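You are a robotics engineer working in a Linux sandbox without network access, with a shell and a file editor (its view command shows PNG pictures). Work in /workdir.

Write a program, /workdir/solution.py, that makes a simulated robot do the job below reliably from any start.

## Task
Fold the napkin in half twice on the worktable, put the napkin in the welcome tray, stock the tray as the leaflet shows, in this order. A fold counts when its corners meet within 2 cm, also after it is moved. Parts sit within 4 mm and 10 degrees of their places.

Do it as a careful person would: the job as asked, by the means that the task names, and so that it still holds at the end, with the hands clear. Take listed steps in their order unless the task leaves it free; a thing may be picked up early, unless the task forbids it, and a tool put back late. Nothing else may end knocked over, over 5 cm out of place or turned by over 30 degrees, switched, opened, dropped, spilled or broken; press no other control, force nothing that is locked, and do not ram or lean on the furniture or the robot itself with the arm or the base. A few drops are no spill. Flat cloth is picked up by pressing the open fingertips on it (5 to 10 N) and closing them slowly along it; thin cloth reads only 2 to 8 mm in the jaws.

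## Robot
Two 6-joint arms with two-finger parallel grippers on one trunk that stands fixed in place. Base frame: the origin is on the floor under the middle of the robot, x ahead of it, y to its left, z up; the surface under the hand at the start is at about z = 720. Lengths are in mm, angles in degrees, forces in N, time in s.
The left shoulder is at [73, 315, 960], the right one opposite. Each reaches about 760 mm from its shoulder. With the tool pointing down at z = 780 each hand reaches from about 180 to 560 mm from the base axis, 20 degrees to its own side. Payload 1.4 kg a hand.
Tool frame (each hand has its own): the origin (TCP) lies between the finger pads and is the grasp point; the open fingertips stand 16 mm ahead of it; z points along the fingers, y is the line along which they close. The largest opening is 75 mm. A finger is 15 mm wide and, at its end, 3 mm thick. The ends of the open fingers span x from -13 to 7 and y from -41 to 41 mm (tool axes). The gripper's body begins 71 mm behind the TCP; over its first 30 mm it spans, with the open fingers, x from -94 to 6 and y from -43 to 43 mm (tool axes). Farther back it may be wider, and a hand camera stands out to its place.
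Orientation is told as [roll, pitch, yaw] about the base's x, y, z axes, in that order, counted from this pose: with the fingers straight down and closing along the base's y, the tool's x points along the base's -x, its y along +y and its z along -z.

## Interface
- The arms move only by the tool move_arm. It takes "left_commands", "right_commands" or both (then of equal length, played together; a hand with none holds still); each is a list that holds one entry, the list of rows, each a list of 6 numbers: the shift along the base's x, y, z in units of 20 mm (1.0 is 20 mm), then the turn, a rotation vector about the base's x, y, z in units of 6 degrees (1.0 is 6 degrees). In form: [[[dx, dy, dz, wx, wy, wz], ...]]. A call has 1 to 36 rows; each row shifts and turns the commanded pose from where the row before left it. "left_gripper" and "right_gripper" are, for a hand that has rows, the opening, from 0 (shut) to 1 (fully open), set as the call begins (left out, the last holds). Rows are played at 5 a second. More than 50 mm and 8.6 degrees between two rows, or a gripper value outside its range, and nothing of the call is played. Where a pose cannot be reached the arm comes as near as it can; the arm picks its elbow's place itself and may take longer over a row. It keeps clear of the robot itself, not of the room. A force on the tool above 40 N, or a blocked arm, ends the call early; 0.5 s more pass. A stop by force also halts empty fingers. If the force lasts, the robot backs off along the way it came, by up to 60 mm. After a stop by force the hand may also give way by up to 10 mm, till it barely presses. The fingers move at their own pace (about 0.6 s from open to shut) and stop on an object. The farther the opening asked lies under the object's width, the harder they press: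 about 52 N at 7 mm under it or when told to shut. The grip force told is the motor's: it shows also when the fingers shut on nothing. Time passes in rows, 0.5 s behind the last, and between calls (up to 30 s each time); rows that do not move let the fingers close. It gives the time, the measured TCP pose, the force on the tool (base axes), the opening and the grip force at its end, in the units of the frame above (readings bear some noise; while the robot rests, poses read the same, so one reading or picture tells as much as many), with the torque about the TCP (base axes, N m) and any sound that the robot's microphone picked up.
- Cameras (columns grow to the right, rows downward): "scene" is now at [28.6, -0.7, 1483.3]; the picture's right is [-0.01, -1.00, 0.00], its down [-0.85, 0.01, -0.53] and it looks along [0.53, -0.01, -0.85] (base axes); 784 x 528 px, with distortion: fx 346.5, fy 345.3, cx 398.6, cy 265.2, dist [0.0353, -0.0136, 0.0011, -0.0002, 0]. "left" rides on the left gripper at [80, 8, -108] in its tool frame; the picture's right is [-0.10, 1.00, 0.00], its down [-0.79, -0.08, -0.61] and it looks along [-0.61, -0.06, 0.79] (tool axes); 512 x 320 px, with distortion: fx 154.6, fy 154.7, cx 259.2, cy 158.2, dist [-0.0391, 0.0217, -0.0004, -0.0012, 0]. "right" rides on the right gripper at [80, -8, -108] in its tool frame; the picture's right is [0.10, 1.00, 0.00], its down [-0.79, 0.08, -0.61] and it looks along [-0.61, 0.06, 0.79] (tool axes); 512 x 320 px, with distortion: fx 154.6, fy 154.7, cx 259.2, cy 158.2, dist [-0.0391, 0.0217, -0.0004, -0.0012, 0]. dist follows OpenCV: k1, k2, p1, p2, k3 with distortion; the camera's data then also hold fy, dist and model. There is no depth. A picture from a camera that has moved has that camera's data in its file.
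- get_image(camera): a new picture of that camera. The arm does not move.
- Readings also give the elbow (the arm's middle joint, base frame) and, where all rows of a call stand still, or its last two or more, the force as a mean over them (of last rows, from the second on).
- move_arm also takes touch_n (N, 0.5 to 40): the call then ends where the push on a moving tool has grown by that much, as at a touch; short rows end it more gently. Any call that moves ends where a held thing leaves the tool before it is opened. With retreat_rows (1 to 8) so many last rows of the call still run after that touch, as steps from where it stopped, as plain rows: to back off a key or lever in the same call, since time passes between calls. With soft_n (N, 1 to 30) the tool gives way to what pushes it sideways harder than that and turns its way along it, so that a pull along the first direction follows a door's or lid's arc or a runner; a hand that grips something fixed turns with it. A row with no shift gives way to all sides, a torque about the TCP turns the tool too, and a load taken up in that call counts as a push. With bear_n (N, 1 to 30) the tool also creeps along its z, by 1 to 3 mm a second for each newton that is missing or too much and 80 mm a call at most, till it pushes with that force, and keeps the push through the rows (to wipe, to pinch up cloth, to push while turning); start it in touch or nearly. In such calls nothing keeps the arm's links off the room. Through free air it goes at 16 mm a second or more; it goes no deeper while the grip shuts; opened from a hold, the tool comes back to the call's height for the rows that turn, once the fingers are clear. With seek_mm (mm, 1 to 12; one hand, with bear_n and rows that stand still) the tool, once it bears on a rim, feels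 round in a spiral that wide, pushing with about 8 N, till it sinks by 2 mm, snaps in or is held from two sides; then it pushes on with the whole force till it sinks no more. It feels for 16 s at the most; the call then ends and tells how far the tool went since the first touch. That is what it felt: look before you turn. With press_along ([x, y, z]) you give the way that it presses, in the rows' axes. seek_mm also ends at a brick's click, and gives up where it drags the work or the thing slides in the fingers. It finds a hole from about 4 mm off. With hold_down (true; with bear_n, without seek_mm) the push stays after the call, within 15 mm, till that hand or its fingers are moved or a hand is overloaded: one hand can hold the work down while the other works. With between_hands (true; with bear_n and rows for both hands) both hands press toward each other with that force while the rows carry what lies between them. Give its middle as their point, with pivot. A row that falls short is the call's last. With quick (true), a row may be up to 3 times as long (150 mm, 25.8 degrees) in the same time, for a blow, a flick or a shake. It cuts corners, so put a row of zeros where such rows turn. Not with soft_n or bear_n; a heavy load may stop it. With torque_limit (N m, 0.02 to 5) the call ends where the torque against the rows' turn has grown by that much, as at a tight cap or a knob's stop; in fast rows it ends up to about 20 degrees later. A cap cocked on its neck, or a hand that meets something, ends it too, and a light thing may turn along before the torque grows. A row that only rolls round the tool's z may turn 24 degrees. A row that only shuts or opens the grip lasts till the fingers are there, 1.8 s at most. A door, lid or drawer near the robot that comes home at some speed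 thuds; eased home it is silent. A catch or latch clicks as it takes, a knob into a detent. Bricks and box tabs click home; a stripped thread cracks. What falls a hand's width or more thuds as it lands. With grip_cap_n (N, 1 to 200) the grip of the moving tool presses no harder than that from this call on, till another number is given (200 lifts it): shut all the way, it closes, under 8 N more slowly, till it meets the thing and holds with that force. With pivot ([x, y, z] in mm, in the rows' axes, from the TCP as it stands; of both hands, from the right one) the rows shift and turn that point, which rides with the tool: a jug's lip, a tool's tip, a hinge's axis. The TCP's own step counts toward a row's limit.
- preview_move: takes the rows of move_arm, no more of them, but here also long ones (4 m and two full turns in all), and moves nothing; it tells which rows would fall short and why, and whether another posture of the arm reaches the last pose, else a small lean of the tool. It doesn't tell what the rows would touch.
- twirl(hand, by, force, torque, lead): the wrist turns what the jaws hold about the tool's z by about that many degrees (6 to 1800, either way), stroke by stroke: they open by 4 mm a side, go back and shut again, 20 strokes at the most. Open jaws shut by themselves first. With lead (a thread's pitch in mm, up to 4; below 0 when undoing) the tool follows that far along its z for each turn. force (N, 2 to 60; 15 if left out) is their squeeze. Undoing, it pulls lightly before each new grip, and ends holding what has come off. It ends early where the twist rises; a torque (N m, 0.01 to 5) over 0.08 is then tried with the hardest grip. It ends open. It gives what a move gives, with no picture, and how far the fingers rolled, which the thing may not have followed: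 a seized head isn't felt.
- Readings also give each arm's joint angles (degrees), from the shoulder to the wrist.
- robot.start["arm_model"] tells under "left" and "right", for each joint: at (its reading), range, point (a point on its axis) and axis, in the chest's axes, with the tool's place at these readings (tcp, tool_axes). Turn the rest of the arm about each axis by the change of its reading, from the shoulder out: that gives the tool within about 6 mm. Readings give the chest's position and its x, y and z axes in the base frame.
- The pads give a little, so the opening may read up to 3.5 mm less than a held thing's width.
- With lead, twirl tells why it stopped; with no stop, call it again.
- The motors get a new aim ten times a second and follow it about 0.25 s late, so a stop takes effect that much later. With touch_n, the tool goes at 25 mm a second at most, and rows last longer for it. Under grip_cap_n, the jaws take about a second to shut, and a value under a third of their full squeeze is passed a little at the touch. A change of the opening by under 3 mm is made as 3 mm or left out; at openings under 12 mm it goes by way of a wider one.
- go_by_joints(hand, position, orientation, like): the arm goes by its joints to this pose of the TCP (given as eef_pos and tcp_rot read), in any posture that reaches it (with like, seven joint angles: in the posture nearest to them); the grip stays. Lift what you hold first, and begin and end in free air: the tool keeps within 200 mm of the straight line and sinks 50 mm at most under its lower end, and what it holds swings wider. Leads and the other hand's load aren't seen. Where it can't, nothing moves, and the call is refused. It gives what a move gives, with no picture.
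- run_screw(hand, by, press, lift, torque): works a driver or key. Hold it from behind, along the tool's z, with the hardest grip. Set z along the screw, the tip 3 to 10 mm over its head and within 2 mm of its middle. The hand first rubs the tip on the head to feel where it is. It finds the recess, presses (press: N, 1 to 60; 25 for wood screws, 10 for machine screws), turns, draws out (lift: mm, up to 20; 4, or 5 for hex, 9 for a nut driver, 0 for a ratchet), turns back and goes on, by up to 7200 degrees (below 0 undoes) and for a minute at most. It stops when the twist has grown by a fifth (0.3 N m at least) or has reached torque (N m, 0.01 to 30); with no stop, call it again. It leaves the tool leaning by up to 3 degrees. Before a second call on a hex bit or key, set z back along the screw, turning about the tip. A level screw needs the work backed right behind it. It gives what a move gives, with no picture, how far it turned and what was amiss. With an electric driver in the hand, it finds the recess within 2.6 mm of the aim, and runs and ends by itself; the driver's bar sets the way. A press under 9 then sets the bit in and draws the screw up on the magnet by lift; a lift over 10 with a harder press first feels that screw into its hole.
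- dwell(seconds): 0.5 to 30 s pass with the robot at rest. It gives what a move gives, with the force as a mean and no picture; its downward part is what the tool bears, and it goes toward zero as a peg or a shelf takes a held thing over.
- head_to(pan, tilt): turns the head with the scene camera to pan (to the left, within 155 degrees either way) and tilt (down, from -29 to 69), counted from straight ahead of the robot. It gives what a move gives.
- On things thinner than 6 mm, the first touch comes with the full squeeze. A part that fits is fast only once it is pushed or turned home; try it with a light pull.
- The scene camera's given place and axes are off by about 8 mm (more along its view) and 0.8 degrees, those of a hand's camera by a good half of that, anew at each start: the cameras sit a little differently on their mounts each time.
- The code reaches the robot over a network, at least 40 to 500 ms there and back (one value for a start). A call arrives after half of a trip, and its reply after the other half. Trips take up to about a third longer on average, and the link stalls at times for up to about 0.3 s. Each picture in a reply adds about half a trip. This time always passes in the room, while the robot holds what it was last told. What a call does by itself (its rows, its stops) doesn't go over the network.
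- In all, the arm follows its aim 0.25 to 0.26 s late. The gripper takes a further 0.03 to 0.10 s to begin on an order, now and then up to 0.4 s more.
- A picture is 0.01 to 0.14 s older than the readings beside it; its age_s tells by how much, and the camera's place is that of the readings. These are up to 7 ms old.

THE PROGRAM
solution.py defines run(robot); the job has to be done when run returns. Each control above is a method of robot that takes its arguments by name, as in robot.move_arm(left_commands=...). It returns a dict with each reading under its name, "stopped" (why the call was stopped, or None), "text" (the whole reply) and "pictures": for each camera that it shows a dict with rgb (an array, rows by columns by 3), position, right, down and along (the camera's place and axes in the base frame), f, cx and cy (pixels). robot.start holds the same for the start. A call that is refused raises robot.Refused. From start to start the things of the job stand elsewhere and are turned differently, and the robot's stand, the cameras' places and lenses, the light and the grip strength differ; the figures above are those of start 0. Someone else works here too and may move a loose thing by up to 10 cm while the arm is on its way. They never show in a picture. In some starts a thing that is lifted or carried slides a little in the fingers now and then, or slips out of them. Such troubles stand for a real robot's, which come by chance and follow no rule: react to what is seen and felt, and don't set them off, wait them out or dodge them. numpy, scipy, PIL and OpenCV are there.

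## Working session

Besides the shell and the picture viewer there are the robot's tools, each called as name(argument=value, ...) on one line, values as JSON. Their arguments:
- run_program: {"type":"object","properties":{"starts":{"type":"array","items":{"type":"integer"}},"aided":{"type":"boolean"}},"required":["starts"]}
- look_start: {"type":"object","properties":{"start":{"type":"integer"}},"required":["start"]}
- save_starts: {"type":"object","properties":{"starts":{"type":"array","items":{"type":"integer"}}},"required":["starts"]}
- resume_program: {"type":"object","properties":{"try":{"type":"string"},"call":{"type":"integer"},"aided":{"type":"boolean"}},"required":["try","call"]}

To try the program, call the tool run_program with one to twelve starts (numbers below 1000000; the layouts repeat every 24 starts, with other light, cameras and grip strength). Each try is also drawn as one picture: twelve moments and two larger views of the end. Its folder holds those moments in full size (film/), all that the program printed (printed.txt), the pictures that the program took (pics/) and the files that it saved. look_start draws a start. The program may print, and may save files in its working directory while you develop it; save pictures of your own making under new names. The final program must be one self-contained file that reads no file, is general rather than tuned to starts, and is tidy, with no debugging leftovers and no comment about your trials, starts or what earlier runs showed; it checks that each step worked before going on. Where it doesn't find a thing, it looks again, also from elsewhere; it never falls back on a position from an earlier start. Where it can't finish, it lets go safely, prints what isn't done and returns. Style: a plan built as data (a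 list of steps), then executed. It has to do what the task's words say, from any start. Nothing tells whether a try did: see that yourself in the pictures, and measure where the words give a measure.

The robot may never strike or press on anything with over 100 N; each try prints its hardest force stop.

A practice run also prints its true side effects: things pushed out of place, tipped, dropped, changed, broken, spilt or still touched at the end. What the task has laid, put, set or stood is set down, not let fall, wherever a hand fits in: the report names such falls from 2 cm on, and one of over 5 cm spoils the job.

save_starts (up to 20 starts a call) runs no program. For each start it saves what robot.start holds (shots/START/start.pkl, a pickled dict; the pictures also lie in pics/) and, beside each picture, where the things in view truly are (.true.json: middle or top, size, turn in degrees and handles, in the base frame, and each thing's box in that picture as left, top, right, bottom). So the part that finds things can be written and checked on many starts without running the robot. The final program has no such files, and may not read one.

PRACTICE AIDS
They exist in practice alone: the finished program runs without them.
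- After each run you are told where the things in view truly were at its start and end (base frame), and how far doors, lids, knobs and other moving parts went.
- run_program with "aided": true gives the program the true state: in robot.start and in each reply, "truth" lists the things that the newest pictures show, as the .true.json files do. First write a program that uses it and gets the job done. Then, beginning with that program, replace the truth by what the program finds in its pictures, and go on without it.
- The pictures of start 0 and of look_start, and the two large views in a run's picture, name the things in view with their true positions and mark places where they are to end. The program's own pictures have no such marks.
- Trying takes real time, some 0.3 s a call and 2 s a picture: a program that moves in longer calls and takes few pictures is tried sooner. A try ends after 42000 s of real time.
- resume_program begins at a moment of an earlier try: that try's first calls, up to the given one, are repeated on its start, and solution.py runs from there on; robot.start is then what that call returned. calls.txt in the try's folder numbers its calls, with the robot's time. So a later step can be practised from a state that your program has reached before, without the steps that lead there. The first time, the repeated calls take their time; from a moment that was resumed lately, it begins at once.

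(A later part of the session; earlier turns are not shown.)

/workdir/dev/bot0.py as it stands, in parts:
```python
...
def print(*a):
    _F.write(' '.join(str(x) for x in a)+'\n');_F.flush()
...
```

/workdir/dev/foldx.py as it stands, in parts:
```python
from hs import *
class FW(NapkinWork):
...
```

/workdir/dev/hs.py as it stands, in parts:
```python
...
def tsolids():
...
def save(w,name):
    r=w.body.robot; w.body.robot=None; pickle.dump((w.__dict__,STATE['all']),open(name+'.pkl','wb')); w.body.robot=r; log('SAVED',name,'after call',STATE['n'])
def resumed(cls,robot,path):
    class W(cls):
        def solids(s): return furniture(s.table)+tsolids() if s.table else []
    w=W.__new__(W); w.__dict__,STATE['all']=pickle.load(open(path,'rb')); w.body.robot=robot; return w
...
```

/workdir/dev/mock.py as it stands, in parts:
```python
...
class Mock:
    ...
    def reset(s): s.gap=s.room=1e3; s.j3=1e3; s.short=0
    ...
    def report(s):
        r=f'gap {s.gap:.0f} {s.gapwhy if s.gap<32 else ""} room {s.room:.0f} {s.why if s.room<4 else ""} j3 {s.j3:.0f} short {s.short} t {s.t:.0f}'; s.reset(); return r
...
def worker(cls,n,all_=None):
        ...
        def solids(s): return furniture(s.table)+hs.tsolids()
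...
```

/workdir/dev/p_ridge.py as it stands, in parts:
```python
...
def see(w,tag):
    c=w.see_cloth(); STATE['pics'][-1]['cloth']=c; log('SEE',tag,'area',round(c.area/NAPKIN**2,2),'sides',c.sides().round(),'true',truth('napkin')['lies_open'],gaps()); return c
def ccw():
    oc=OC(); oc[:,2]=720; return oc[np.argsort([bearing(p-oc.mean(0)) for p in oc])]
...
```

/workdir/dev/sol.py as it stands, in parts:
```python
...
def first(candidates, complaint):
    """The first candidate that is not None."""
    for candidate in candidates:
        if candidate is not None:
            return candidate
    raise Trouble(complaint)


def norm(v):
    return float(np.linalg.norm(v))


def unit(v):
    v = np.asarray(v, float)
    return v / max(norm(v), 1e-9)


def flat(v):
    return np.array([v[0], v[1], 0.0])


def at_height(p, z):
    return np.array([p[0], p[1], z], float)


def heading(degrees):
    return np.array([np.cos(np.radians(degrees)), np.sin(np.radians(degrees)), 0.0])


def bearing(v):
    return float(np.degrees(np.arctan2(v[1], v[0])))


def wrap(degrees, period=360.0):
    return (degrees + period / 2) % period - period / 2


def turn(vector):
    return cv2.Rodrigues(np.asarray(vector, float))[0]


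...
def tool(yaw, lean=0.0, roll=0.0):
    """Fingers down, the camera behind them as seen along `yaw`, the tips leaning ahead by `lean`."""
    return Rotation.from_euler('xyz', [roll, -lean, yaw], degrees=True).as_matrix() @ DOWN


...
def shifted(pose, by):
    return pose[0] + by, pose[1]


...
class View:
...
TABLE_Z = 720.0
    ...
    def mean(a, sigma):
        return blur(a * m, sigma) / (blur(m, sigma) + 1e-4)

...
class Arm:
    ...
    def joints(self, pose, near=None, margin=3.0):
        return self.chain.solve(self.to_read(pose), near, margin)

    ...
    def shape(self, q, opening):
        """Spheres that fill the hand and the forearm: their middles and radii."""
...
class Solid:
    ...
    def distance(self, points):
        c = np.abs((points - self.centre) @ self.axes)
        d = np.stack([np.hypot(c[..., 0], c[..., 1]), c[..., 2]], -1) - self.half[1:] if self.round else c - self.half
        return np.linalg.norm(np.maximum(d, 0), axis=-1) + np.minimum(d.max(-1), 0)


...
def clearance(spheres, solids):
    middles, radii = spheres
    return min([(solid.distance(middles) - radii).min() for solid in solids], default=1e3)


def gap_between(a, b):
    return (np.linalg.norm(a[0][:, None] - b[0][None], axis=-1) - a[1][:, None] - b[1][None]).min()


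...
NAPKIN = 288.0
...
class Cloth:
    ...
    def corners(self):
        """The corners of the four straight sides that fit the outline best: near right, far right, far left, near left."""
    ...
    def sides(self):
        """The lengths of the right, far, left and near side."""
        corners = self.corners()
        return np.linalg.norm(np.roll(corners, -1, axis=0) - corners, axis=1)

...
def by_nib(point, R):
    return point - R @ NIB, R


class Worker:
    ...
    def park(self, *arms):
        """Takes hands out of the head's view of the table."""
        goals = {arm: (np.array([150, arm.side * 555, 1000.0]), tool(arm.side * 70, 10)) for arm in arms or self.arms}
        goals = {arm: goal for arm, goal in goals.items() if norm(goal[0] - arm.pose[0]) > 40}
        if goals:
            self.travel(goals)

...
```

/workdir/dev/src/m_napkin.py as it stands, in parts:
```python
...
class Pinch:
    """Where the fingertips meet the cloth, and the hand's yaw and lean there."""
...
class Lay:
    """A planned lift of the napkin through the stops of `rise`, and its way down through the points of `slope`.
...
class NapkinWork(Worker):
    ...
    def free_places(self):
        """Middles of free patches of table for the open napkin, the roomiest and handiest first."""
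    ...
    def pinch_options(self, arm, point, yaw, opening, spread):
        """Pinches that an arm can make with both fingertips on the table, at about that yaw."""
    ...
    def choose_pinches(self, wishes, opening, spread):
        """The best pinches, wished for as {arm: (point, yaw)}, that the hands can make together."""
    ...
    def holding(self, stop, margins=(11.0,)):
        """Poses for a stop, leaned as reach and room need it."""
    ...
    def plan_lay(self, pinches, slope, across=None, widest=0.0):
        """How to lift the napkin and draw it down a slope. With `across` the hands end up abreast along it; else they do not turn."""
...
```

```bash
cd /workdir/dev; cat src/m_napkin.py; cat p_ridge.py
```

```text
# ---------------------------------------------------------------- handling the napkin

# How much of the napkin hangs under the fingers that hold two corners.
HANGING = NAPKIN - 14


@dataclass
class Pinch:
    """Where the fingertips meet the cloth, and the hand's yaw and lean there."""
    point: np.ndarray
    yaw: float
    lean: float
    cost: float

    @property
    def pose(self):
        return by_nib(self.point, tool(self.yaw, self.lean))


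@dataclass
class Lay:
    """A planned lift of the napkin through the stops of `rise`, and its way down through the points of `slope`.

    A stop gives, for each hand, the point of its nib and its orientation. `across` points from the right hand to the left.
    """
    pinches: dict
    rise: list
    across: np.ndarray
    widest: float
    slope: list

    def stop(self, middle, span):
        return {arm: (middle + arm.side * span / 2 * self.across, R) for arm, (_, R) in self.rise[-1].items()}


class NapkinWork(Worker):
    """Spreading and folding the napkin."""

    def see_cloth(self):
        self.park()
        view = self.overview()
        self.table.add(view, self.covered)
        uv = view.project(self.table.points)
        cloth = find_cloth(view, self.table)
        wood = grow(bare_wood(sample(view.rgb.astype(np.float32), uv), view.shows(uv)), 2)
        self.free = (wood | grow(cloth.mask, 5)) & ~self.covered
        return cloth

    def free_places(self):
        """Middles of free patches of table for the open napkin, the roomiest and handiest first."""
        wish, found = np.array([self.table.low[0] + 182, 0, TABLE_Z]), []
        taken = np.pad(~self.free, 1, constant_values=True).astype(np.float32)
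        for spare in (120, 100, 80, 60, 40, 20, 0, -20, -40):
            cells = ((NAPKIN + np.array([spare, min(spare, 30)])) / CELL).astype(int)
            blocked = cv2.boxFilter(taken, -1, tuple(cells), normalize=False, borderType=cv2.BORDER_REPLICATE)[1:-1, 1:-1]
            places = self.table.points[blocked < 25]
            if len(places):
                cost = np.linalg.norm((places - wish) * [2, 1, 1], axis=1) - spare - 2 * min(spare, 40)
                found.append((cost.min(), places[cost.argmin()]))
        if not found:
            raise Trouble('there is no room for the napkin on the table')
        return [place for _, place in sorted(found, key=lambda f: f[0])]

    def pinch_options(self, arm, point, yaw, opening, spread):
        """Pinches that an arm can make with both fingertips on the table, at about that yaw."""
        options, out = [], bearing(point - arm.chain.base)
        for change in range(-spread, spread + 1, 10):
            found = []
            for lean in sorted(range(-20, 50, 5), key=abs):
                pinch = Pinch(point, out + wrap(yaw + change - out, 180), lean, (change / 25) ** 2 + (lean / 40) ** 2)
                if not found or lean >= found[-1].lean + 15:
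                    q = arm.joints(shifted(pinch.pose, -8 * Z), margin=9)
                    if q is not None and clearance(arm.shape(q, opening), self.solids()) > 5:
                        found.append(pinch)
            options += found
        return sorted(options, key=lambda pinch: pinch.cost)

    def choose_pinches(self, wishes, opening, spread):
        """The best pinches, wished for as {arm: (point, yaw)}, that the hands can make together."""
        options = [[(pinch, arm.shape(arm.joints(shifted(pinch.pose, 8 * Z), margin=1), opening))
                    for pinch in self.pinch_options(arm, *wish, opening, spread)] for arm, wish in wishes.items()]
        best, least = None, np.inf
        for choice in sorted(itertools.product(*options), key=lambda c: sum(pinch.cost for pinch, _ in c)):
            pinches, shapes = zip(*choice)
            cost = sum(pinch.cost for pinch in pinches)
            if cost > least:
                break
            gap = gap_between(*shapes) if len(shapes) > 1 else np.inf
            cost += 0.4 * max(ARM_GAP + 20 - gap, 0)
            if gap > ARM_GAP and cost < least:
                best, least = dict(zip(wishes, pinches)), cost
        return best

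    def holding(self, stop, margins=(11.0,)):
        """Poses for a stop, leaned as reach and room need it."""
        for margin, gap, least in itertools.product(margins, (ARM_GAP + 16, ARM_GAP), (-30, 10, 20, 30, 40)):
            try:
                poses = {arm: self.leaned(arm, point, R, margin, least, margin - 5) for arm, (point, R) in stop.items()}
            except Trouble:
                continue
            if self.gap(poses, 5) > gap - 11 + margin:
                return poses
        raise Trouble('the hands cannot hold the napkin there')

    def carry(self, stops, **options):
        poses = [self.holding(stop, (11.0, 7.0, 3.0)) for stop in stops]
        self.body.move({arm: [p[arm] for p in poses] for arm in stops[0]}, **options)

    def approach(self, pinches, opening):
        """Brings open fingertips to just above the cloth. Returns the poses in which they will touch it."""
        self.travel({arm: self.raised(arm, pinch.pose, 70) for arm, pinch in pinches.items()}, {arm: opening for arm in pinches})
        for arm in pinches:
            self.look(arm)
        poses = {arm: self.leaned(arm, pinch.point, pinch.pose[1], 6.0) for arm, pinch in pinches.items()}
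        hover = {arm: shifted(pose, 12 * Z) for arm, pose in poses.items()}
        self.body.move({arm: [pose] for arm, pose in hover.items()}, pace=18)
        self.body.settle(hover, within=1.5, rounds=3, degrees=1.5)
        return poses

    def pinch(self, poses):
        """Presses the fingertips on the cloth and shuts them. Raises Trouble if they get nothing."""
        depths = {arm: np.clip(18 * (norm(flat(pose[0]) - arm.chain.base) / 430) ** 1.5, 12, 24) for arm, pose in poses.items()}
        self.body.move({arm: [shifted(pose, -depths[arm] * Z)] for arm, pose in poses.items()}, pace=10, pressing=True)
        HOOK('pressed')
        if self.body.grip({arm: 0 for arm in poses}, rows=6, grip_cap_n=60)['stopped']:
            raise Trouble('the fingers jammed on the table')
        self.body.move({arm: [self.raised(arm, pose, 25)] for arm, pose in poses.items()}, pace=15)
        self.check_held(poses)

    def check_held(self, arms):
        if not all(0.6 < arm.opening < 16 for arm in arms):
            raise Trouble('the napkin is not in the fingers')

    def let_go(self, arms, opening=30):
        self.body.grip({arm: opening for arm in arms}, rows=3)
        self.body.move({arm: [self.raised(arm, arm.pose, 30), self.raised(arm, shifted(arm.pose, 20 * arm.side * Y), 70)]
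                        for arm in arms}, pace=20, rest=0)

    def stretch(self, lay):
        """Moves the hands apart till the cloth between them is taut. Returns how far apart they are."""
        def span():
            return (nib_of(self.left.pose) - nib_of(self.right.pose)) @ lay.across

        top = np.mean([point for point, _ in lay.rise[-1].values()], axis=0)
        while span() < lay.widest - 6:
            before, step = span(), min(lay.widest / 9, lay.widest - span())
            self.carry([lay.stop(top, before + step)], pace=10, pressing=True)
            self.check_held(self.arms)
            if span() < before + 0.5 * step:
                break
        return span()

    def plan_lay(self, pinches, slope, across=None, widest=0.0):
        """How to lift the napkin and draw it down a slope. With `across` the hands end up abreast along it; else they do not turn."""
        middle = np.mean([pinch.point for pinch in pinches.values()], axis=0)
        top = at_height((middle + slope[0]) / 2, slope[0][2])
        line = sum(arm.side * (pinch.point - middle) for arm, pinch in pinches.items())
        spin = wrap(bearing(across) - bearing(line)) if widest and across is not None else 0.0
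        span = widest and np.clip(norm(line) - 14, min(160, widest - 26), widest - 12)
        for share in (1.0, 0.6, 0.2) if across is not None else (None,):
            rise = [{} for _ in range(4)]
            for arm, pinch in pinches.items():
                yaw, lean = pinch.yaw, pinch.lean
                if share:
                    yaw, lean = -arm.side * share * np.clip(-arm.side * (pinch.yaw + spin), -35, 110), 0
                for stop, t, up in zip(rise, (0.15, 0.45, 0.72, 1), (0.45, 0.75, 0.9, 1)):
                    aside = arm.side * (norm(line) + t * (span - norm(line))) / 2 * heading(bearing(line) + t * spin)
                    stop[arm] = (middle + (top - middle) * [t, t, up] + aside,
                                 tool(pinch.yaw + t * (yaw - pinch.yaw), pinch.lean + t * (lean - pinch.lean)))
            lay = Lay(pinches, rise, heading(bearing(line) + spin), widest, slope)
            try:
                for stop in [lay.stop(point, apart) for point in slope[::-1] + [top] for apart in {span, widest}] + rise:
                    self.holding(stop)
                return lay
            except Trouble:
                continue
        return None

    def lay(self, lay, opening, finish=None):
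        HOOK('plan', lay.pinches)
        poses = self.approach(lay.pinches, opening)
        try:
            self.pinch(poses)
            self.carry(lay.rise, pace=25)
            self.check_held(poses)
            span = self.stretch(lay) - 4 if lay.widest else 0
            HOOK('hang')
            self.carry([lay.stop(point, span) for point in lay.slope[:2]], pace=25, rest=3, loaded=True)
            self.carry([lay.stop(point, span) for point in lay.slope[2:]], pace=22, loaded=True)
            HOOK('down')
            if finish:
                finish(lay, span)
        except Trouble:
            self.sink([arm for arm in poses if 0.6 < arm.opening < 16], lay)
            raise
        finally:
            self.let_go(poses)

    def sink(self, arms, lay):
        """Takes hands that still hold cloth down to the table, if they can get there."""
        try:
            if arms and max(nib_of(arm.pose)[2] for arm in arms) > TABLE_Z + 45:
                self.carry([lay.stop(at_height(lay.slope[-1], TABLE_Z + 20), 0.85 * lay.widest)], pace=25, loaded=True)
        except Trouble:
            pass

    def slope_to(self, end, way, length):
        """A slope that starts as far back as there is room, so that the cloth trails behind the hands."""
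        room = end[0] - max(self.table.low[0] - 45, 185) if way[0] > 0 else self.table.low[0] + 345 - end[0]
        start = end - way * min(room / abs(way[0]), 1.4 * length)
        return [start + (length + 60) * Z, start + (length + 15) * Z, (start + end) / 2 + (length / 2 + 10) * Z, end + 5 * Z]

    def two_hand_spreads(self, cloth):
        """Lays that take the napkin by the ends of a hem and draw it out with that hem in front."""
        choices = []
        for merit, start, end in cloth.hems()[:6] if cloth.area > 0.3 * NAPKIN ** 2 else cloth.far_sides():
            if min(start.hold[0][0], end.hold[0][0]) > self.table.low[0] + 15:
                for side, bends in ((1, (end, start)), (-1, (start, end))):
                    spin = abs(wrap(90 * side - bearing(end.point - start.point)))
                    if spin < 125:
                        choices.append((merit - 0.2 * spin + 25 * side, side, bends))
        for _, side, bends in sorted(choices, key=lambda choice: -choice[0])[:6]:
            pinches = self.choose_pinches({arm: bend.hold for arm, bend in zip(self.arms, bends)}, 50, 80)
            for place in self.free_places()[:3] if pinches else []:
                slope = self.slope_to(place + side * (NAPKIN / 2 - 8) * X, side * X, HANGING)
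                yield self.plan_lay(pinches, slope, Y, NAPKIN - 8)

    def one_hand_spreads(self, cloth):
        """Lays that take the napkin by its sharpest tip and draw it out along the diagonal."""
        bends = [bend for bend in cloth.bends() if bend.hold[0][0] > self.table.low[0] + 15]
        for bend in sorted(bends, key=lambda bend: bend.angle - 0.3 * norm(bend.point - cloth.middle))[:4]:
            for arm in sorted(self.arms, key=lambda arm: -arm.side * bend.point[1]):
                pinches = self.choose_pinches({arm: bend.hold}, 50, 80)
                way = heading(45 * arm.side)
                for place in self.free_places()[:3] if pinches else []:
                    yield self.plan_lay(pinches, self.slope_to(place + 160 * way, way, 1.15 * NAPKIN), Y)

    def spread_once(self, cloth, one_hand=False):
        """Takes some of the folds out of the napkin by hanging it."""
        two, one = self.two_hand_spreads(cloth), self.one_hand_spreads(cloth)
        self.lay(first(itertools.chain(one, two) if one_hand else itertools.chain(two, one), 'the napkin offers no place to take it by'), 50)

    @staticmethod
    def lies_flat(cloth):
        return cloth.sides().min() > NAPKIN - 24 and cloth.area > 0.89 * NAPKIN ** 2

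HOOK=lambda *a: None
import sys; sys.path.insert(0,'/workdir/dev')
from foldx import *
def OC(): return np.array(truth('napkin')['own_corners'],float)
def gaps():
    oc=OC(); return [round(norm(oc[i]-oc[j])) for i,j in ((0,1),(2,3),(1,2),(3,0),(0,2),(1,3))]
def hooks(w):
    def hook(tag,pinches=None):
        if tag=='plan':
            STATE['pics'][-1]['poses']=[p.pose for p in pinches.values()]; log('PLAN',[(p.point.round(),round(p.yaw),p.lean) for p in pinches.values()]); return
        log('  ',tag,*[f'{a.name[0]} open {a.opening} nib {nib_of(a.pose)}' for a in w.arms])
        if tag in('hang','over','down'): w.overview(); STATE['pics'][-1]['tag']=tag
    sol.HOOK=hook
def see(w,tag):
    c=w.see_cloth(); STATE['pics'][-1]['cloth']=c; log('SEE',tag,'area',round(c.area/NAPKIN**2,2),'sides',c.sides().round(),'true',truth('napkin')['lies_open'],gaps()); return c
def ccw():
    oc=OC(); oc[:,2]=720; return oc[np.argsort([bearing(p-oc.mean(0)) for p in oc])]
@guarded
def run(robot):
    log(os.getcwd()); import re; n=int(re.findall(r'start(\d+)',os.getcwd())[-1])
    w=resumed(FW,robot,f'/workdir/runs/018_start{n}/flat.pkl'); hooks(w); see(w,'flat')
    a,b,c,d=ccw(); R=a+144*unit(b-a); L=d+144*unit(c-d); across=unit(L-R)
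    p=w.choose_pinches({w.left:(L-18*across,bearing(across)),w.right:(R+18*across,bearing(across))},44,0)
    end=(L+R)/2; start=end-200*X
    w.lay(w.plan_lay(p,[start+175*Z,start+150*Z,end+7*Z],None,262),44); see(w,'fold1'); save(w,'half')
```

```bash
cd /workdir/dev; cat hs.py mock.py t15.py sm.sh t10.py t19.py vw.py build.py; cat p_fold.py
```

```text
"""dev harness: logging wrappers round the built module"""
import sys,pickle,time,os,traceback
sys.path.insert(0,'/workdir/dev')
import sol
from sol import *
np.set_printoptions(precision=1,suppress=True,linewidth=200)
_F=None; STATE=dict(n=0,t=0,truth=None,t0=time.time(),pics=[])
def log(*a):
    global _F
    if _F is None: _F=open('log.txt','w')
    _F.write(f"[{STATE['n']} {STATE['t']:.0f}s {time.time()-STATE['t0']:.0f}r] "+' '.join(str(x) for x in a)+'\n');_F.flush()
_call=Body.call
def call(self,control,**k):
    r=_call(self,control,**k); STATE['n']+=1; STATE['t']=r.get('time_s',STATE['t'])
    if r.get('truth') is not None: STATE['truth']=r['truth']
    if control!='preview_move':
      for l in r['text'].split('\n'):
        if any(w in l for w in('reach','sound','touch','left the','slip','heard')): log('   !',l[:160])
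    if r['stopped']: log('   stopped',r['stopped'])
    return r
Body.call=call
def truth(name):
    T=[t for t in STATE['truth'] or [] if t['name']==name and 'centre' in t]
    return T[0] if T else None
def ypl(R):
    a=Rotation.from_matrix(R@DOWN.T).as_euler('xyz',degrees=True); return np.array([a[2],-a[1],a[0]])
def keep(view,tag,**k):
    STATE['pics'].append(dict(n=STATE['n'],view=view,tag=tag,truth=STATE['truth'],**k))
_look=Body.look
def look(self,arm,*a,**k):
    v=_look(self,arm,*a,**k); fit,w,g,sp=self.last_fit
    log(f'  look {arm.name} fit {fit:.2f} innov',w.p-g.p,np.degrees(turn_of(w.R@g.R.T)),'resid',w.p-v.p,'at',arm.pose[0],ypl(arm.pose[1]),'mount',arm.mount,f'{arm.tip_match:.2f}')
    keep(v,arm.name,pose=arm.pose,read=arm.read,opening=arm.opening,fit=fit,raw=w)
    return v
Body.look=look
def dump(): pickle.dump(STATE['pics'],open('pics.pkl','wb'))
def guarded(f):
    def run(robot):
        if 'arm_model' not in robot.start:
            pass
        try: f(robot)
        except Exception: log(traceback.format_exc()); print('EXC',traceback.format_exc()[-300:])
        finally: dump()
    return run

def setup(robot):
    """aided dev start: park, level, map in the true frame"""
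    b=Body(robot)
    b.play({a:a.along_joints(a.joints(park(a))) for a in b.arms}); b.call('head_to',pan=0,tilt=58)
    head,mid=level_on_table(b.picture('scene'))
    off=flat(mid-[t for t in STATE['truth'] if t['name']=='worktable'][0]['top'][:2]); log('map off',off)
    head=head.moved(-off); M=TableMap(mid-off[:2])
    t=truth('welcome tray'); d=(M.points-t['centre'])@turn(np.radians(t['yaw'])*Z)
    cov=(abs(d[...,0])<140)&(abs(d[...,1])<200); M.add(head,cov)
    return b,head,M,cov
def park(a): return np.array([150,a.side*555,1000.]),tool(a.side*70,10)
def startno(): return int(os.getcwd().split('start')[-1])

def tsolids():
    out=[]
    for t in STATE['all']:
        if 'centre' in t and 'size' in t and t['name']!='napkin':
            R=turn(np.radians(t['yaw'])*Z); h=np.array(t['size'])/2; c=np.array(t['centre'])
            if t.get('tilt',0)>45: h=np.array([h[2],h[2],h[0]])
            if 'leaflet' in t['name']: out.append(Solid(c+[50,0,0],R,h-[0,50,0])); continue
            out.append(Solid(c,R,h))
    return out
def aided(cls,robot):
    class W(cls):
        def solids(s): return furniture(s.table)+tsolids() if s.table else []
    globals()['W']=W; W.__qualname__='W'; W.__module__='hs'
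    w=W(robot); w.park(); w.body.call('head_to',pan=0,tilt=58)
    head,mid=level_on_table(w.body.picture('scene')); STATE['all']=STATE['truth']
    off=flat(mid-[t for t in STATE['truth'] if t['name']=='worktable'][0]['top'][:2]); log('map off',off)
    w.head=head.moved(-off); w.table=M=TableMap(mid-off[:2])
    t=truth('welcome tray'); d=(M.points-t['centre'])@turn(np.radians(t['yaw'])*Z)
    w.covered=(abs(d[...,0])<122)&(abs(d[...,1])<186); M.add(w.head,w.covered)
    w.N=N=np.array(truth('napkin')['centre'])
    for d,z,yaw in [((-90,135),900,25),((-40,135),890,-10),((-100,125),800,-20)]:
        w.travel({a:w.leaned(a,at_height(N+[d[0],a.side*d[1],0],z),tool(-a.side*yaw)) for a in w.arms})
        for a in w.arms: w.look(a)
    return w
def save(w,name):
    r=w.body.robot; w.body.robot=None; pickle.dump((w.__dict__,STATE['all']),open(name+'.pkl','wb')); w.body.robot=r; log('SAVED',name,'after call',STATE['n'])
def resumed(cls,robot,path):
    class W(cls):
        def solids(s): return furniture(s.table)+tsolids() if s.table else []
    w=W.__new__(W); w.__dict__,STATE['all']=pickle.load(open(path,'rb')); w.body.robot=robot; return w
def nap(tag=''):
    t=truth('napkin')
    if t: log('NAP',tag,t['top_z'],t['lies_open'],np.array(t['own_corners']).astype(int).tolist())
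    return t
if hasattr(sol,'Worker'):
    _ov=Worker.overview
    def ov(s):
        v=_ov(s); keep(v,'scene'); nap(); return v
    Worker.overview=ov
    _gr=Body.grip
    def gr(s,o,*a,**k):
        r=_gr(s,o,*a,**k); log('  grip',*[f'{x.name} {x.opening} {x.squeeze}N nib {nib_of(x.pose)} {ypl(x.pose[1])} F {x.force}' for x in o]); return r
    Body.grip=gr
"""offline kinematic stand-in for the robot"""
import sys,json,pickle; sys.path.insert(0,'/workdir/dev')
import sol
from sol import *
import hs
import traceback
NAMES=['finger']*2*len(FINGER)+['body']*9+['neck','m1','m2','wrist','rod','rod','cam']+['fore']*7
class Mock:
    class Refused(Exception): pass
    def __init__(s,n):
        s.start=pickle.load(open(f'/workdir/shots/{n%24}/start.pkl','rb')); s.arms={k:Arm(k,s.start) for k in('left','right')}
        s.cmd={k:a.read for k,a in s.arms.items()}; s.qc={k:a.q.copy() for k,a in s.arms.items()}; s.open={k:75. for k in s.arms}
        s.t=0; s.solids=lambda:[]; s.held=1.5; s.reset()
    def reset(s): s.gap=s.room=1e3; s.j3=1e3; s.short=0
    def reply(s,text=''):
        r=dict(stopped=None,text=text,time_s=s.t)
        for k,a in s.arms.items():
            p,R=a.chain.pose(a.q); y=hs.ypl(R); q=np.zeros(7); q[JOINTS]=np.degrees(a.q)
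            r.update({k+'_eef_pos':p,k+'_tcp_rot':[y[2],-y[1],y[0]],k+'_joint angles':q,k+'_opening':s.open[k],k+'_finger_force':0,k+'_contact_force':[0,0,0]})
        return r
    def head_to(s,**k): return s.reply()
    def dwell(s,**k): return s.reply()
    def move_arm(s,**k):
        c0=dict(s.cmd); text=''; n=max(len(k.get(a+'_commands',[[]])[0]) for a in s.arms); assert 1<=n<=36; s.t+=n/5+.8
        for h in s.arms:
            if h+'_gripper' in k: s.open[h]=k[h+'_gripper']*75 or s.held
        for i in range(n):
            for h,a in s.arms.items():
                if h+'_commands' not in k: continue
                r=np.array(k[h+'_commands'][0][i]); assert norm(r[:3])<=2.5 and norm(r[3:])<=8.6/6,r
                c=s.cmd[h]=s.cmd[h][0]+20*r[:3],turn(np.radians(6*r[3:]))@s.cmd[h][1]; q=a.chain.solve(c,s.qc[h],0)
                if q is None: text='out of reach'; s.short+=1; s.short==1 and print('SHORT',h,i,n,np.degrees(s.qc[h]).round(),c[0].round(),hs.ypl(c[1]).round(),'belief err',s.w and [(x.chain.pose(x.q+x.lag)[0]-c0[h][0]).round() for x in s.w.arms if x.name==h],[f.name for f in traceback.extract_stack() if 'sol.py' in f.filename][-6:-2]); s.cmd[h]=a.chain.pose(s.qc[h]); continue
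                s.qc[h]=q; a.q=np.clip(a.q,q-SLACK,q+SLACK); s.j3=min(s.j3,np.degrees(q[2]))
            S=[a.shape(a.q,s.open[h]) for h,a in s.arms.items()]; g=gap_between(*S); s.near(S)
            if g<s.gap: s.gap=g; s.gapwhy=[f.name for f in traceback.extract_stack() if 'sol.py' in f.filename][-7:-3]
        return s.reply(text)
    def near(s,S):
        for (c,r),h in zip(S,s.arms):
            for j,x in enumerate(s.solids()):
                d=x.distance(c+max(0,718-c[:,2].min())*Z)-r
                if d.min()<s.room:
                    s.room=d.min(); s.why=f"({h} {NAMES[d.argmin()]} vs {j}@{x.centre.round()} nib {nib_of(s.arms[h].chain.pose(s.arms[h].q)).round()} in {[f.name for f in traceback.extract_stack() if 'sol.py' in f.filename][-7:-3]})"
    def report(s):
        r=f'gap {s.gap:.0f} {s.gapwhy if s.gap<32 else ""} room {s.room:.0f} {s.why if s.room<4 else ""} j3 {s.j3:.0f} short {s.short} t {s.t:.0f}'; s.reset(); return r
def true_things(n):
    T=json.load(open(f'/workdir/shots/{n%24}/pics/000_scene.true.json')); return T if isinstance(T,list) else T['things']
def worker(cls,n,all_=None):
    hs.log=lambda *a:None
    m=Mock(n); hs.STATE['all']=T=all_ or true_things(n)
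    class W(cls):
        def solids(s): return furniture(s.table)+hs.tsolids()
        def look(s,arm): pass
    w=W(m); w.table=TableMap(np.array([t for t in T if t['name']=='worktable'][0]['top'][:2])); m.solids=w.solids; m.w=w
    w.covered=np.zeros_like(w.table.known); return w,m
from mock import *
from vw import load
import time
from foldx import FW
FW.before=lambda s,cs:setattr(s,'cs',np.array(cs))
FW.bottom=lambda s,way:s.cs+30*way
import foldx; foldx.log=lambda *a:None
np.set_printoptions(precision=0,suppress=True,linewidth=200)
C=pickle.load(open('cloths.pkl','rb'))
sel=[c for c in C if (c[0],c[1]) in ((0,15),(55,15),(0,38),(0,98),(112,39),(112,57),(26,36),(86,38))]
def job(n):
    w,m=worker(FW,n); N=np.array([*w.table.low+[197,660],720]); out=[]
    P=w.table.points; w.free=np.min([x.distance(P+10*Z) for x in hs.tsolids()]+[x.distance(P+2*Z) for x in hs.tsolids()],axis=0)>3
    w.park(); place=w.free_places()[0]; out.append(f'{n} places {[p[:2].round().tolist() for p in w.free_places()[:3]]}')
    def cloth(p): return Cloth(p[2].outline+flat((N if p[1]<20 else place)-p[2].middle),p[2].weave,None)
    sq=np.concatenate([np.linspace(a,b,144,endpoint=False) for a,b in zip(*[np.roll([[-1,-1,0],[1,-1,0],[1,1,0],[-1,1,0]],k,0) for k in(0,-1)])])*144
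    one=np.ones(len(sq),complex)*.8
    flatc=Cloth(sq@turn(.05*Z)+place,one,None); half=Cloth(sq*[.5,1,1]+place,one,None)
    jobs=[(f'c{p[0]}/{p[1]}',lambda p=p:w.spread_once(cloth(p))) for p in sel]
    jobs+=[('flat',lambda:w.spread_once(flatc)),('f1',lambda:w.fold(flatc.corners(),[3])),('f2',lambda:w.fold(half.corners()-40*X,[0,2]))]
    for name,f in jobs:
        plan=[]; sol.HOOK=lambda tag,p=None: p and plan.append([((x.point-place)[:2].round().tolist(),round(x.yaw),x.lean) for x in p.values()]); t=time.time(); m.reset()
        try: r=f(); w.park()
        except Trouble as e: r='TROUBLE '+str(e); out.append(f'{n} {name} {r} {plan} {m.report()}'); w2,m=worker(FW,n); w2.free=w.free; w=w2; w.park(); continue
        bad=m.gap<20 or m.room<4 or m.short or isinstance(r,str) or time.time()-t>10
        if bad or '-v' in sys.argv: out.append(f'{n} {name} {r} {plan} {m.report()} cpu {time.time()-t:.0f}')
    return '\n'.join(out)
from multiprocessing import Pool
print('\n'.join(Pool(2).map(job,[int(a) for a in sys.argv[1:] if a!='-v'])))
for r in ../runs/$1_*; do echo ${r##*start}: $(grep -h "SEE\|TROUBLE\|  stopped\|^sol.Tr\|  !" $r/log.txt | sed 's/sides.*true/T/; s/ [0-9]*s [0-9]*r//; s/SEE//; s/spread area//; s/stopped//g; s/, / /g' | grep -v "!.*held thing" | cut -c1-${2:-75} | tr '\n' ';'); done
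from vw import *
ims=[];cols=int(sys.argv[2]) if len(sys.argv)>2 else 6
for r in sorted(glob.glob(f'/workdir/runs/{sys.argv[1]}_*')):
    P=[p for p in load(r.split('/')[-1]) if p['tag']=='scene']; row=[]
    c=np.array([t for t in P[0]['truth'] if t['name']=='worktable'][0]['top'][:2])+[-220,45]
    for p in P[-cols:]:
        res=1.6;H=220; im=top(p,c,H,res,label=r.split('start')[-1]+' '+str(p['n']))
        px=lambda k:(int((c[1]+H-k[1])/res),int((c[0]+H-k[0])/res))
        for g in p.get('poses') or []:
            n=nib_of(g); cv2.line(im,px(n+30*g[1][:,1]),px(n-30*g[1][:,1]),(0,160,0),2)
        row.append(im)
    ims+=row+[row[0]*0]*(cols-len(row))
sheet(ims,cols)
from vw import *
P=[p for p in load(sys.argv[1]) if p['n']>=int(sys.argv[2]) and p['tag'] in sys.argv[3].split(',')]
ims=[]
for p in P[:int(sys.argv[4]) if len(sys.argv)>4 else 12]:
    v=p['view']; t=tr(p,'napkin')
    if v.rgb.shape[0]>400:
        c=v.project(np.array(t['centre']) if t else np.array([450,60,760])).astype(int); im=v.rgb[max(c[1]-75,0):c[1]+75,c[0]-100:c[0]+100]; im=cv2.resize(im,(512,384),interpolation=cv2.INTER_CUBIC)
    else: im=v.rgb.copy()
    cv2.putText(im,f"{p['n']} {p['tag']}",(3,14),0,.5,(0,90,0),2); ims.append(im)
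sheet(ims,3)
import sys,pickle,glob; sys.path.insert(0,'/workdir/dev')
from sol import *
def load(run): return pickle.load(open(glob.glob(f'/workdir/runs/{run}')[0]+'/pics.pkl','rb'))
def tr(p,name):
    T=[t for t in p['truth'] or [] if t['name']==name and 'centre' in t]; return T[0] if T else None
def top(p,c,half=200,res=1.0,z=722,label='',mark=True):
    s=np.arange(half,-half,-res); x,y=np.meshgrid(c[0]+s,c[1]+s,indexing='ij'); v=p['view']
    P=np.stack([x,y,np.full(x.shape,z)],-1); uv=v.project(P)
    im=cv2.remap(v.rgb,uv[...,0].astype('f4'),uv[...,1].astype('f4'),cv2.INTER_CUBIC)
    t=tr(p,'napkin')
    if t and mark:
        for i,k in enumerate(t['own_corners']):
            k=v.p+(np.array(k)-v.p)*(z-v.p[2])/(k[2]-v.p[2]); q=(int((c[1]+half-k[1])/res),int((c[0]+half-k[0])/res))
            cv2.circle(im,q,3,(0,0,255),-1); cv2.putText(im,str(i),(q[0]+5,q[1]),0,.5,(0,0,255),1)
    cv2.putText(im,label,(3,14),0,.5,(0,90,0),2); return im
def sheet(ims,cols,out='/workdir/dev/a.png'):
    h=max(i.shape[0] for i in ims);w=max(i.shape[1] for i in ims); W=np.zeros((h*((len(ims)+cols-1)//cols),w*cols,3),np.uint8)
    for k,i in enumerate(ims): W[k//cols*h:k//cols*h+i.shape[0],k%cols*w:k%cols*w+i.shape[1]]=i
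    cv2.imwrite(out,W[...,::-1])
import glob,sys
src='\n\n'.join(open(f).read() for f in sorted(glob.glob('/workdir/dev/src/*.py')))
open('/workdir/dev/sol.py','w').write(src)
if 'final' in sys.argv: open('/workdir/solution.py','w').write(src)
import sys; sys.path.insert(0,'/workdir/dev')
from foldx import *
def OC(): return np.array(truth('napkin')['own_corners'],float)
def gaps():
    oc=OC(); return [round(norm(oc[i]-oc[j])) for i,j in ((0,1),(2,3),(1,2),(3,0),(0,2),(1,3))]
def before(s,cs):
    oc=OC(); s.held=[int(np.linalg.norm((oc-c)[:,:2],axis=1).argmin()) for c in cs]; s.cs=cs
    s.free_c=[i for i in range(4) if min(norm((oc[i]-c)[:2]) for c in cs)>60]
def true_bottom(s):
    B=[at_height(p,720) for p in OC()[s.free_c]]
    if s.stage==1: return B
    # fold 2: stack + fold end from the picture
    v=STATE['pics'][-1]['view']; c=find_cloth(v,s.table); st=(B[0]+B[1])/2; way=s.way
    d=c.outline-st; al=d@way; ac=d@X; sel=(al<40)&(ac>20)&(ac<124); sl,o=np.polyfit(ac[sel],al[sel],1)
    return [st,st+unit(X+np.clip(sl,-.3,.3)*way)*norm(s.cs[0]-s.cs[1])]
FW.before=before; FW.true_bottom=true_bottom
_b=FW.bottom
def bottom(s,way): s.way=way; return _b(s,way)
FW.bottom=bottom
@guarded
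def run(robot):
    w=aided(FW,robot); k=startno()//24; w.UNPINCH=k%2==0
    def hook(tag,pinches=None):
        if tag=='plan':
            STATE['pics'][-1]['poses']=[p.pose for p in pinches.values()]; log('PLAN',[(p.point.round(),round(p.yaw),p.lean) for p in pinches.values()]); return
        log('  ',tag,*[f'{a.name[0]} open {a.opening} nib {nib_of(a.pose)}' for a in w.arms])
        if tag in('hang','over') and w.stage: w.overview(); STATE['pics'][-1]['tag']=tag
    sol.HOOK=hook; w.stage=0
    def see(tag):
        c=w.see_cloth(); STATE['pics'][-1]['cloth']=c; log('SEE',tag,'area',round(c.area/NAPKIN**2,2),'sides',c.sides().round(),'true',truth('napkin')['lies_open'],gaps()); return c
    for i in range(7):
        c=see('spread'); oc=OC(); near=oc[np.argsort(oc[:,0])[:2]]
        if c.area>.87*NAPKIN**2 and norm(near[0]-near[1])>272: break
        try: w.spread_once(c)
        except Trouble as e: log('TROUBLE',e,[a.opening for a in w.arms])
    else: return
    save(w,'flat'); w.stage=1
    oc=OC(); oc[:,2]=720; C=oc[np.argsort([bearing(p-oc.mean(0)) for p in oc])]
    w.fold(C,[3]); c=see('fold1'); save(w,'half'); w.stage=2
    w.fold(c.corners(),[0,2]); c=see('fold2'); save(w,'quarter')
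```

```bash
cd /workdir/dev; cat > t22.py <<'E'
from mock import *
np.set_printoptions(precision=0,suppress=True,linewidth=200)
def best(w,c,th,half,op):
    u=heading(th); opts=[]
    for arm in w.arms:
        p=c+arm.side*half*u; o=[]
        for yaw in (th,th+180):
            for lean in range(-45,50,5):
                pose=by_nib(p,tool(yaw,lean)); q=arm.joints(shifted(pose,-8*Z),margin=8)
                if q is not None:
                    s=arm.shape(arm.joints(shifted(pose,8*Z),margin=1),op)
                    if clearance(s,w.solids())>5: o.append((round(wrap(yaw)),lean,s))
        opts.append(o)
    for a,b in sorted(itertools.product(*opts),key=lambda ab:abs(ab[0][1])**3+abs(ab[1][1])**3):
        if gap_between(a[2],b[2])>20: return f'{a[0]}/{a[1]},{b[0]}/{b[1]}'
    return '-'
def job(n):
    w,m=worker(NapkinWork,n); c=np.array([w.table.low[0]+170,w.table.low[1]+660,720]); o=f'{n} c {c}\n'
    for half in (126,56): o+=f' half {half}: '+'  '.join(f'{th}:{best(w,c,th,half,44)}' for th in (0,20,45,70,90,110,135,160,180))+'\n'
    return o
from multiprocessing import Pool
print(''.join(Pool(2).map(job,[16,0,8,12,7,10])))
E
nproc; time python t22.py
```

```text
2
16 c [380.  40. 720.]
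 half 126: 0:-  20:-  45:45/0,45/0  70:70/0,70/0  90:90/0,90/0  110:-70/0,110/0  135:-45/0,135/0  160:-  180:-
 half 56: 0:-  20:-  45:45/-30,45/15  70:70/-30,70/15  90:90/-30,90/15  110:-70/15,-70/-30  135:-45/15,-45/-30  160:-  180:-
0 c [430.  40. 720.]
 half 126: 0:0/25,0/10  20:20/15,20/5  45:45/0,45/0  70:70/0,70/0  90:90/0,90/0  110:-70/0,110/0  135:-45/0,135/0  160:-20/10,-20/25  180:0/10,0/30
 half 56: 0:-  20:-  45:45/-25,45/25  70:70/-30,70/15  90:90/-30,90/15  110:-70/30,-70/-20  135:-45/35,135/30  160:-  180:-
8 c [ 430. -110.  720.]
 half 126: 0:-  20:-  45:-  70:70/0,70/0  90:-90/0,90/0  110:-70/0,110/0  135:-45/0,-45/0  160:-20/0,-20/5  180:-
 half 56: 0:-  20:-  45:-  70:70/-30,70/15  90:-90/15,-90/-30  110:-70/15,-70/-30  135:-45/25,-45/-25  160:-20/45,-20/-10  180:-
12 c [480.  90. 720.]
 half 126: 0:0/25,0/25  20:20/20,20/10  45:45/10,45/0  70:-  90:-  110:-  135:-  160:-  180:-
 half 56: 0:-  20:-  45:-  70:70/-30,70/15  90:90/-30,90/15  110:-  135:-  160:-  180:-
7 c [ 480. -110.  720.]
 half 126: 0:-  20:-  45:-  70:-  90:-90/5,90/0  110:-70/0,110/0  135:-45/0,-45/10  160:-20/10,-20/20  180:0/25,0/30
 half 56: 0:-  20:-  45:-  70:-110/45,70/15  90:-90/25,-90/-25  110:-70/15,-70/-30  135:-  160:-  180:-
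10 c [480. -10. 720.]
 half 126: 0:0/40,0/20  20:20/35,20/10  45:-135/-5,45/5  70:70/0,70/0  90:90/0,90/0  110:-70/0,110/0  135:-45/0,135/0  160:-20/10,-20/30  180:0/20,0/35
 half 56: 0:-  20:-  45:-  70:70/-30,70/15  90:90/-30,90/15  110:-70/15,-70/-30  135:-45/45,135/15  160:-  180:-

real	0m9.870s
user	0m18.783s
sys	0m0.165s
```

```bash
cd /workdir/dev; python - <<'E'
s=open('src/m_napkin.py').read()
a=s.index("    def pinch_options"); b=s.index("    def choose_pinches")
s=s[:a]+'''    def pinch_options(self, arm, point, yaw, opening, spread):
        """Pinches that an arm can make with both fingertips on the table, at about that yaw."""
        options, out = [], bearing(point - arm.chain.base)
        for change, flip in itertools.product(range(-spread, spread + 1, 10), (0, 180)):
            facing, found = out + wrap(yaw + change + flip - out), []
            for lean in sorted(range(-30, 45, 5), key=abs) if abs(facing - out) < (90 if spread > 20 else 130) else []:
                pinch = Pinch(point, facing, lean, (change / (5 + spread / 4)) ** 2 + (lean / 35) ** 2 + (lean / 40) ** 6)
                if spread <= 20 or not found or lean >= found[-1].lean + 15:
                    q = arm.joints(shifted(pinch.pose, -8 * Z), margin=9)
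                    if q is not None and clearance(arm.shape(q, opening), self.solids()) > 5:
                        found.append(pinch)
            options += found
        return sorted(options, key=lambda pinch: pinch.cost)

'''+s[b:]
a=s.index("    def plan_lay"); b=s.index("    def lay(self")
s=s[:a]+'''    def plan_lay(self, pinches, slope, across, widest=0.0, shares=(1.0, 0.6, 0.2)):
        """How to lift the napkin and draw it down a slope, with the hands abreast along `across`.

        Each of `shares` tells how much of its turn relative to the cloth a hand keeps; with None it keeps its lean too.
        """
        middle = np.mean([pinch.point for pinch in pinches.values()], axis=0)
        top = at_height((middle + slope[0]) / 2, slope[0][2])
        line = sum(arm.side * (pinch.point - middle) for arm, pinch in pinches.items())
        spin = wrap(bearing(across) - bearing(line)) if widest else 0.0
        span = widest and np.clip(norm(line) - 14, min(160, widest - 16), widest - 8)
        for share in shares:
            rise = [{} for _ in range(4)]
            for arm, pinch in pinches.items():
                yaw, lean = pinch.yaw + spin, pinch.lean
                if share:
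                    yaw, lean = -arm.side * share * np.clip(-arm.side * yaw, -35, 110), 0
                for stop, t, up in zip(rise, (0.15, 0.45, 0.72, 1), (0.45, 0.75, 0.9, 1)):
                    aside = arm.side * (norm(line) + t * (span - norm(line))) / 2 * heading(bearing(line) + t * spin)
                    stop[arm] = (middle + (top - middle) * [t, t, up] + aside,
                                 tool(pinch.yaw + t * (yaw - pinch.yaw), pinch.lean + t * (lean - pinch.lean)))
            lay = Lay(pinches, rise, heading(bearing(line) + spin), widest, slope)
            try:
                for stop in [lay.stop(point, apart) for point in slope[::-1] + [top] for apart in {span, widest}] + rise:
                    self.holding(stop)
                return lay
            except Trouble:
                continue
        return None

'''+s[b:]
s=s.replace('''    @staticmethod
    def lies_flat''','''    def ridge_pinches(self, ends):
        """Pinches at both ends of a line that close across it."""
        choices = []
        for left, right in (ends, ends[::-1]):
            along = unit(left - right)
            if along[1] > -0.4:
                wishes = {self.left: (left - RIDGE_INSET * along, bearing(along)), self.right: (right + RIDGE_INSET * along, bearing(along))}
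                choices.append(self.choose_pinches(wishes, RIDGE_OPENING, 0))
        return [pinches for pinches in choices if pinches]

    def is_free(self, middle, way, long, wide):
        d = (self.table.points[::3, ::3] - middle) @ np.array([way, np.cross(Z, way)]).T
        inside = (np.abs(d) < [long / 2, wide / 2]).all(-1)
        return (inside & ~self.free[::3, ::3]).sum() < 4

    def folds(self, lines, again):
        """Lays that take the napkin by one of these middle lines, so that its halves hang side by side.

        With `again` the strip has to come to lie where it can be folded once more.
        """
        near, choices = self.table.low[0], []
        for ends in lines:
            wide = NAPKIN if again else NAPKIN / 2
            for pinches in self.ridge_pinches(ends):
                line = bearing(pinches[self.left].point - pinches[self.right].point)
                for spin, side, x, y in itertools.product(range(-60, 61, 15), (1, -1), range(100, 240, 30), range(-120, 121, 40)):
                    across, place = heading(line + spin), np.array([max(near, 240) + x, y, TABLE_Z])
                    way = side * np.cross(across, Z)
                    cost = sum(pinch.cost for pinch in pinches.values()) + (spin / 60) ** 2 + (y / 150) ** 2 + (x / 300) ** 2
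                    cost += 5 * abs(across[1]) ** 3 if again else 0.5 * (1 - way[0])
                    if across[1] > -0.3 and place[0] - near > (abs(across[0]) * wide + abs(way[0]) * NAPKIN / 2) / 2 + 15:
                        choices.append((cost, pinches, across, way, place, wide))
        for _, pinches, across, way, place, wide in sorted(choices, key=lambda choice: choice[0]):
            end = place + NAPKIN / 4 * way
            if self.is_free(end - 100 * way, way, 230, wide + 30):
                start = end - 195 * way
                lay = self.plan_lay(pinches, [start + 175 * Z, start + 150 * Z, end + 7 * Z], across, wide - 2 * RIDGE_INSET + 10, [None])
                if lay and (not again or self.ridge_pinches([end, end - NAPKIN / 2 * way])):
                    yield lay

    @staticmethod
    def lies_flat''')
s=s.replace("HANGING = NAPKIN - 14\n","HANGING = NAPKIN - 14\nRIDGE_INSET = 17.0\nRIDGE_OPENING = 44.0\n")
open('src/m_napkin.py','w').write(s)
E
python build.py
cat > t23.py <<'E'
from mock import *
import time
np.set_printoptions(precision=0,suppress=True,linewidth=200)
def job(n):
    w,m=worker(NapkinWork,n); out=[]
    P=w.table.points; w.free=np.min([x.distance(P+10*Z) for x in hs.tsolids()]+[x.distance(P+2*Z) for x in hs.tsolids()],axis=0)>3
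    w.park(); c=w.free_places()[0]; R=turn(.05*Z*(-1)**n); lines=[[c+144*u,c-144*u] for u in (R[:,0],R[:,1])]; o=f'{n} c {c[:2]}'
    for again in (True,False):
        t=time.time(); m.reset()
        try:
            lay=first(w.folds(lines,again),'none'); t1=time.time()-t; end=at_height(lay.slope[-1],720); way=unit(flat(end-lay.slope[0]))
            o+=f' | {[(round(x.yaw),x.lean) for x in lay.pinches.values()]} th{bearing(lay.across):.0f} way{bearing(way):.0f} at{(end-72*way)[:2]} {t1:.0f}s '
            w.lay(lay,44); w.park(); o+=m.report()[:-5] if m.gap<20 or m.room<4 or m.short else ''; lines=[[end,end-144*way]]
        except Trouble as e: o+=f' TROUBLE {e} {time.time()-t:.0f}s'; break
    return o
from multiprocessing import Pool
print('\n'.join(Pool(2).map(job,[int(a) for a in sys.argv[1:]])))
E
time python t23.py 16 5 21 12 7 8 20 10
```

```text
16 c [392.   0.] | [(-87, 0), (-87, 0)] th153 way63 at[400.   0.] 1s  | [(63, -30), (63, 30)] th63 way-27 at[340.   0.] 0s 
5 c [442.  34.] | [(87, 0), (87, 0)] th27 way-63 at[450.  -0.] 1s  | [(-63, 40), (117, 30)] th117 way27 at[390.   0.] 0s 
21 c [440.  94.] | [(87, 0), (87, 0)] th27 way-63 at[450.  40.] 1s  | [(-63, 40), (117, 30)] th102 way12 at[390.  -0.] 0s 
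12 c [480. 124.] | [(3, 25), (3, 35)] th3 way-87 at[500.  80.] 1s  | [(93, -30), (93, 30)] th93 way3 at[410.  80.] 0s 
7 c [ 492. -176.] | [(-3, 40), (-3, 30)] th177 way87 at[500. -80.] 7s  | [(-93, 20), (-93, -30)] th87 way-3 at[410. -80.] 1s 
8 c [ 442. -112.] | [(-87, 0), (-87, 0)] th153 way63 at[450. -80.] 1s  | [(63, -25), (63, 40)] th63 way-27 at[390. -40.] 0s 
20 c [466. -62.] TROUBLE none 5s
10 c [492. -16.] | [(-87, 0), (-87, 0)] th153 way63 at[500.  40.] 3s  | [(63, -15), (63, 40)] th63 way-27 at[440.   0.] 0s 
real	0m21.710s
user	0m37.071s
sys	0m0.712s
```

```bash
cd /workdir/dev; python - <<'E'
s=open('p_ridge.py').read()
s=s.replace('from foldx import *','from hs import *').replace('resumed(FW','resumed(NapkinWork')
s=s[:s.index("    a,b,c,d=ccw()")]+'''    a,b,c,d=ccw(); R=a+144*unit(b-a); L=d+144*unit(c-d)
    w.lay(first(w.folds([[L,R],[(a+d)/2,(b+c)/2]],True),'none'),44); cl=see(w,'fold1'); save(w,'half')
    C=cl.corners(); k=int(cl.sides()[0]>cl.sides()[1]); C=np.roll(C,k,axis=0)
    w.lay(first(w.folds([[(C[1]+C[2])/2,(C[3]+C[0])/2]],False),'none'),44); see(w,'fold2'); save(w,'quarter')
'''
open('p_ridge.py','w').write(s); open('../solution.py','w').write(s)
E
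ls ../runs | tail -8
```

```text
018_start185
018_start26
018_start51
018_start77
019_start136
020_start77
021_start165
022_start108
```

resume_program(try="018_start136", call=57, aided=true)

```text
start 136: the program ran to its end; ended at 231 s after 41 calls; force stops 0; side effects: none; picture: runs/023_start136/film.png
truly, at the start (base frame, mm): napkin middle [407.0, 40.0, 742.0], its own corners [[412.0, 38.0, 720.0], [453.0, -40.0, 725.0], [351.0, 6.0, 721.0], [414.0, 132.0, 721.0]], 20% lying open; worktable top [610.0, -5.0, 720.0], turned -90.0 degrees; welcome tray top [545.0, -390.0, 726.0], turned 104.0 degrees; welcome tray middle [483.0, -405.0, 734.0], turned 104.0 degrees; schnapps flask middle [539.0, 496.0, 740.0], turned 2.0 degrees; cranberry jam jar middle [551.0, 266.0, 753.0], turned 166.0 degrees; apricot jam jar middle [261.0, 265.0, 753.0], turned -21.0 degrees; little honey jar middle [445.0, 290.0, 753.0], turned -90.0 degrees; pewter cup middle [278.0, 411.0, 751.0], turned 143.0 degrees; pewter cup middle [370.0, 370.0, 751.0], turned -90.0 degrees; souvenir cow bell middle [370.0, 290.0, 757.0], turned -90.0 degrees; wooden heart middle [267.0, 329.0, 759.0], turned -140.0 degrees; pantry board middle [410.0, 330.0, 724.0], turned -90.0 degrees
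truly, at the end (base frame, mm): napkin middle [354.0, -38.0, 729.0], its own corners [[263.0, 48.0, 721.0], [344.0, -121.0, 721.0], [284.0, -80.0, 721.0], [253.0, 32.0, 724.0]], 35% lying open; worktable top [610.0, -5.0, 720.0], turned -90.0 degrees; welcome tray top [545.0, -390.0, 726.0], turned 104.0 degrees; welcome tray middle [483.0, -405.0, 734.0], turned 104.0 degrees; schnapps flask middle [539.0, 496.0, 740.0], turned 2.0 degrees; cranberry jam jar middle [551.0, 266.0, 753.0], turned 166.0 degrees; apricot jam jar middle [261.0, 265.0, 753.0], turned -21.0 degrees; little honey jar middle [445.0, 290.0, 753.0], turned -90.0 degrees; pewter cup middle [278.0, 411.0, 751.0], turned 143.0 degrees; pewter cup middle [370.0, 370.0, 751.0], turned -90.0 degrees; souvenir cow bell middle [370.0, 290.0, 757.0], turned -90.0 degrees; wooden heart middle [267.0, 329.0, 759.0], turned -140.0 degrees
```

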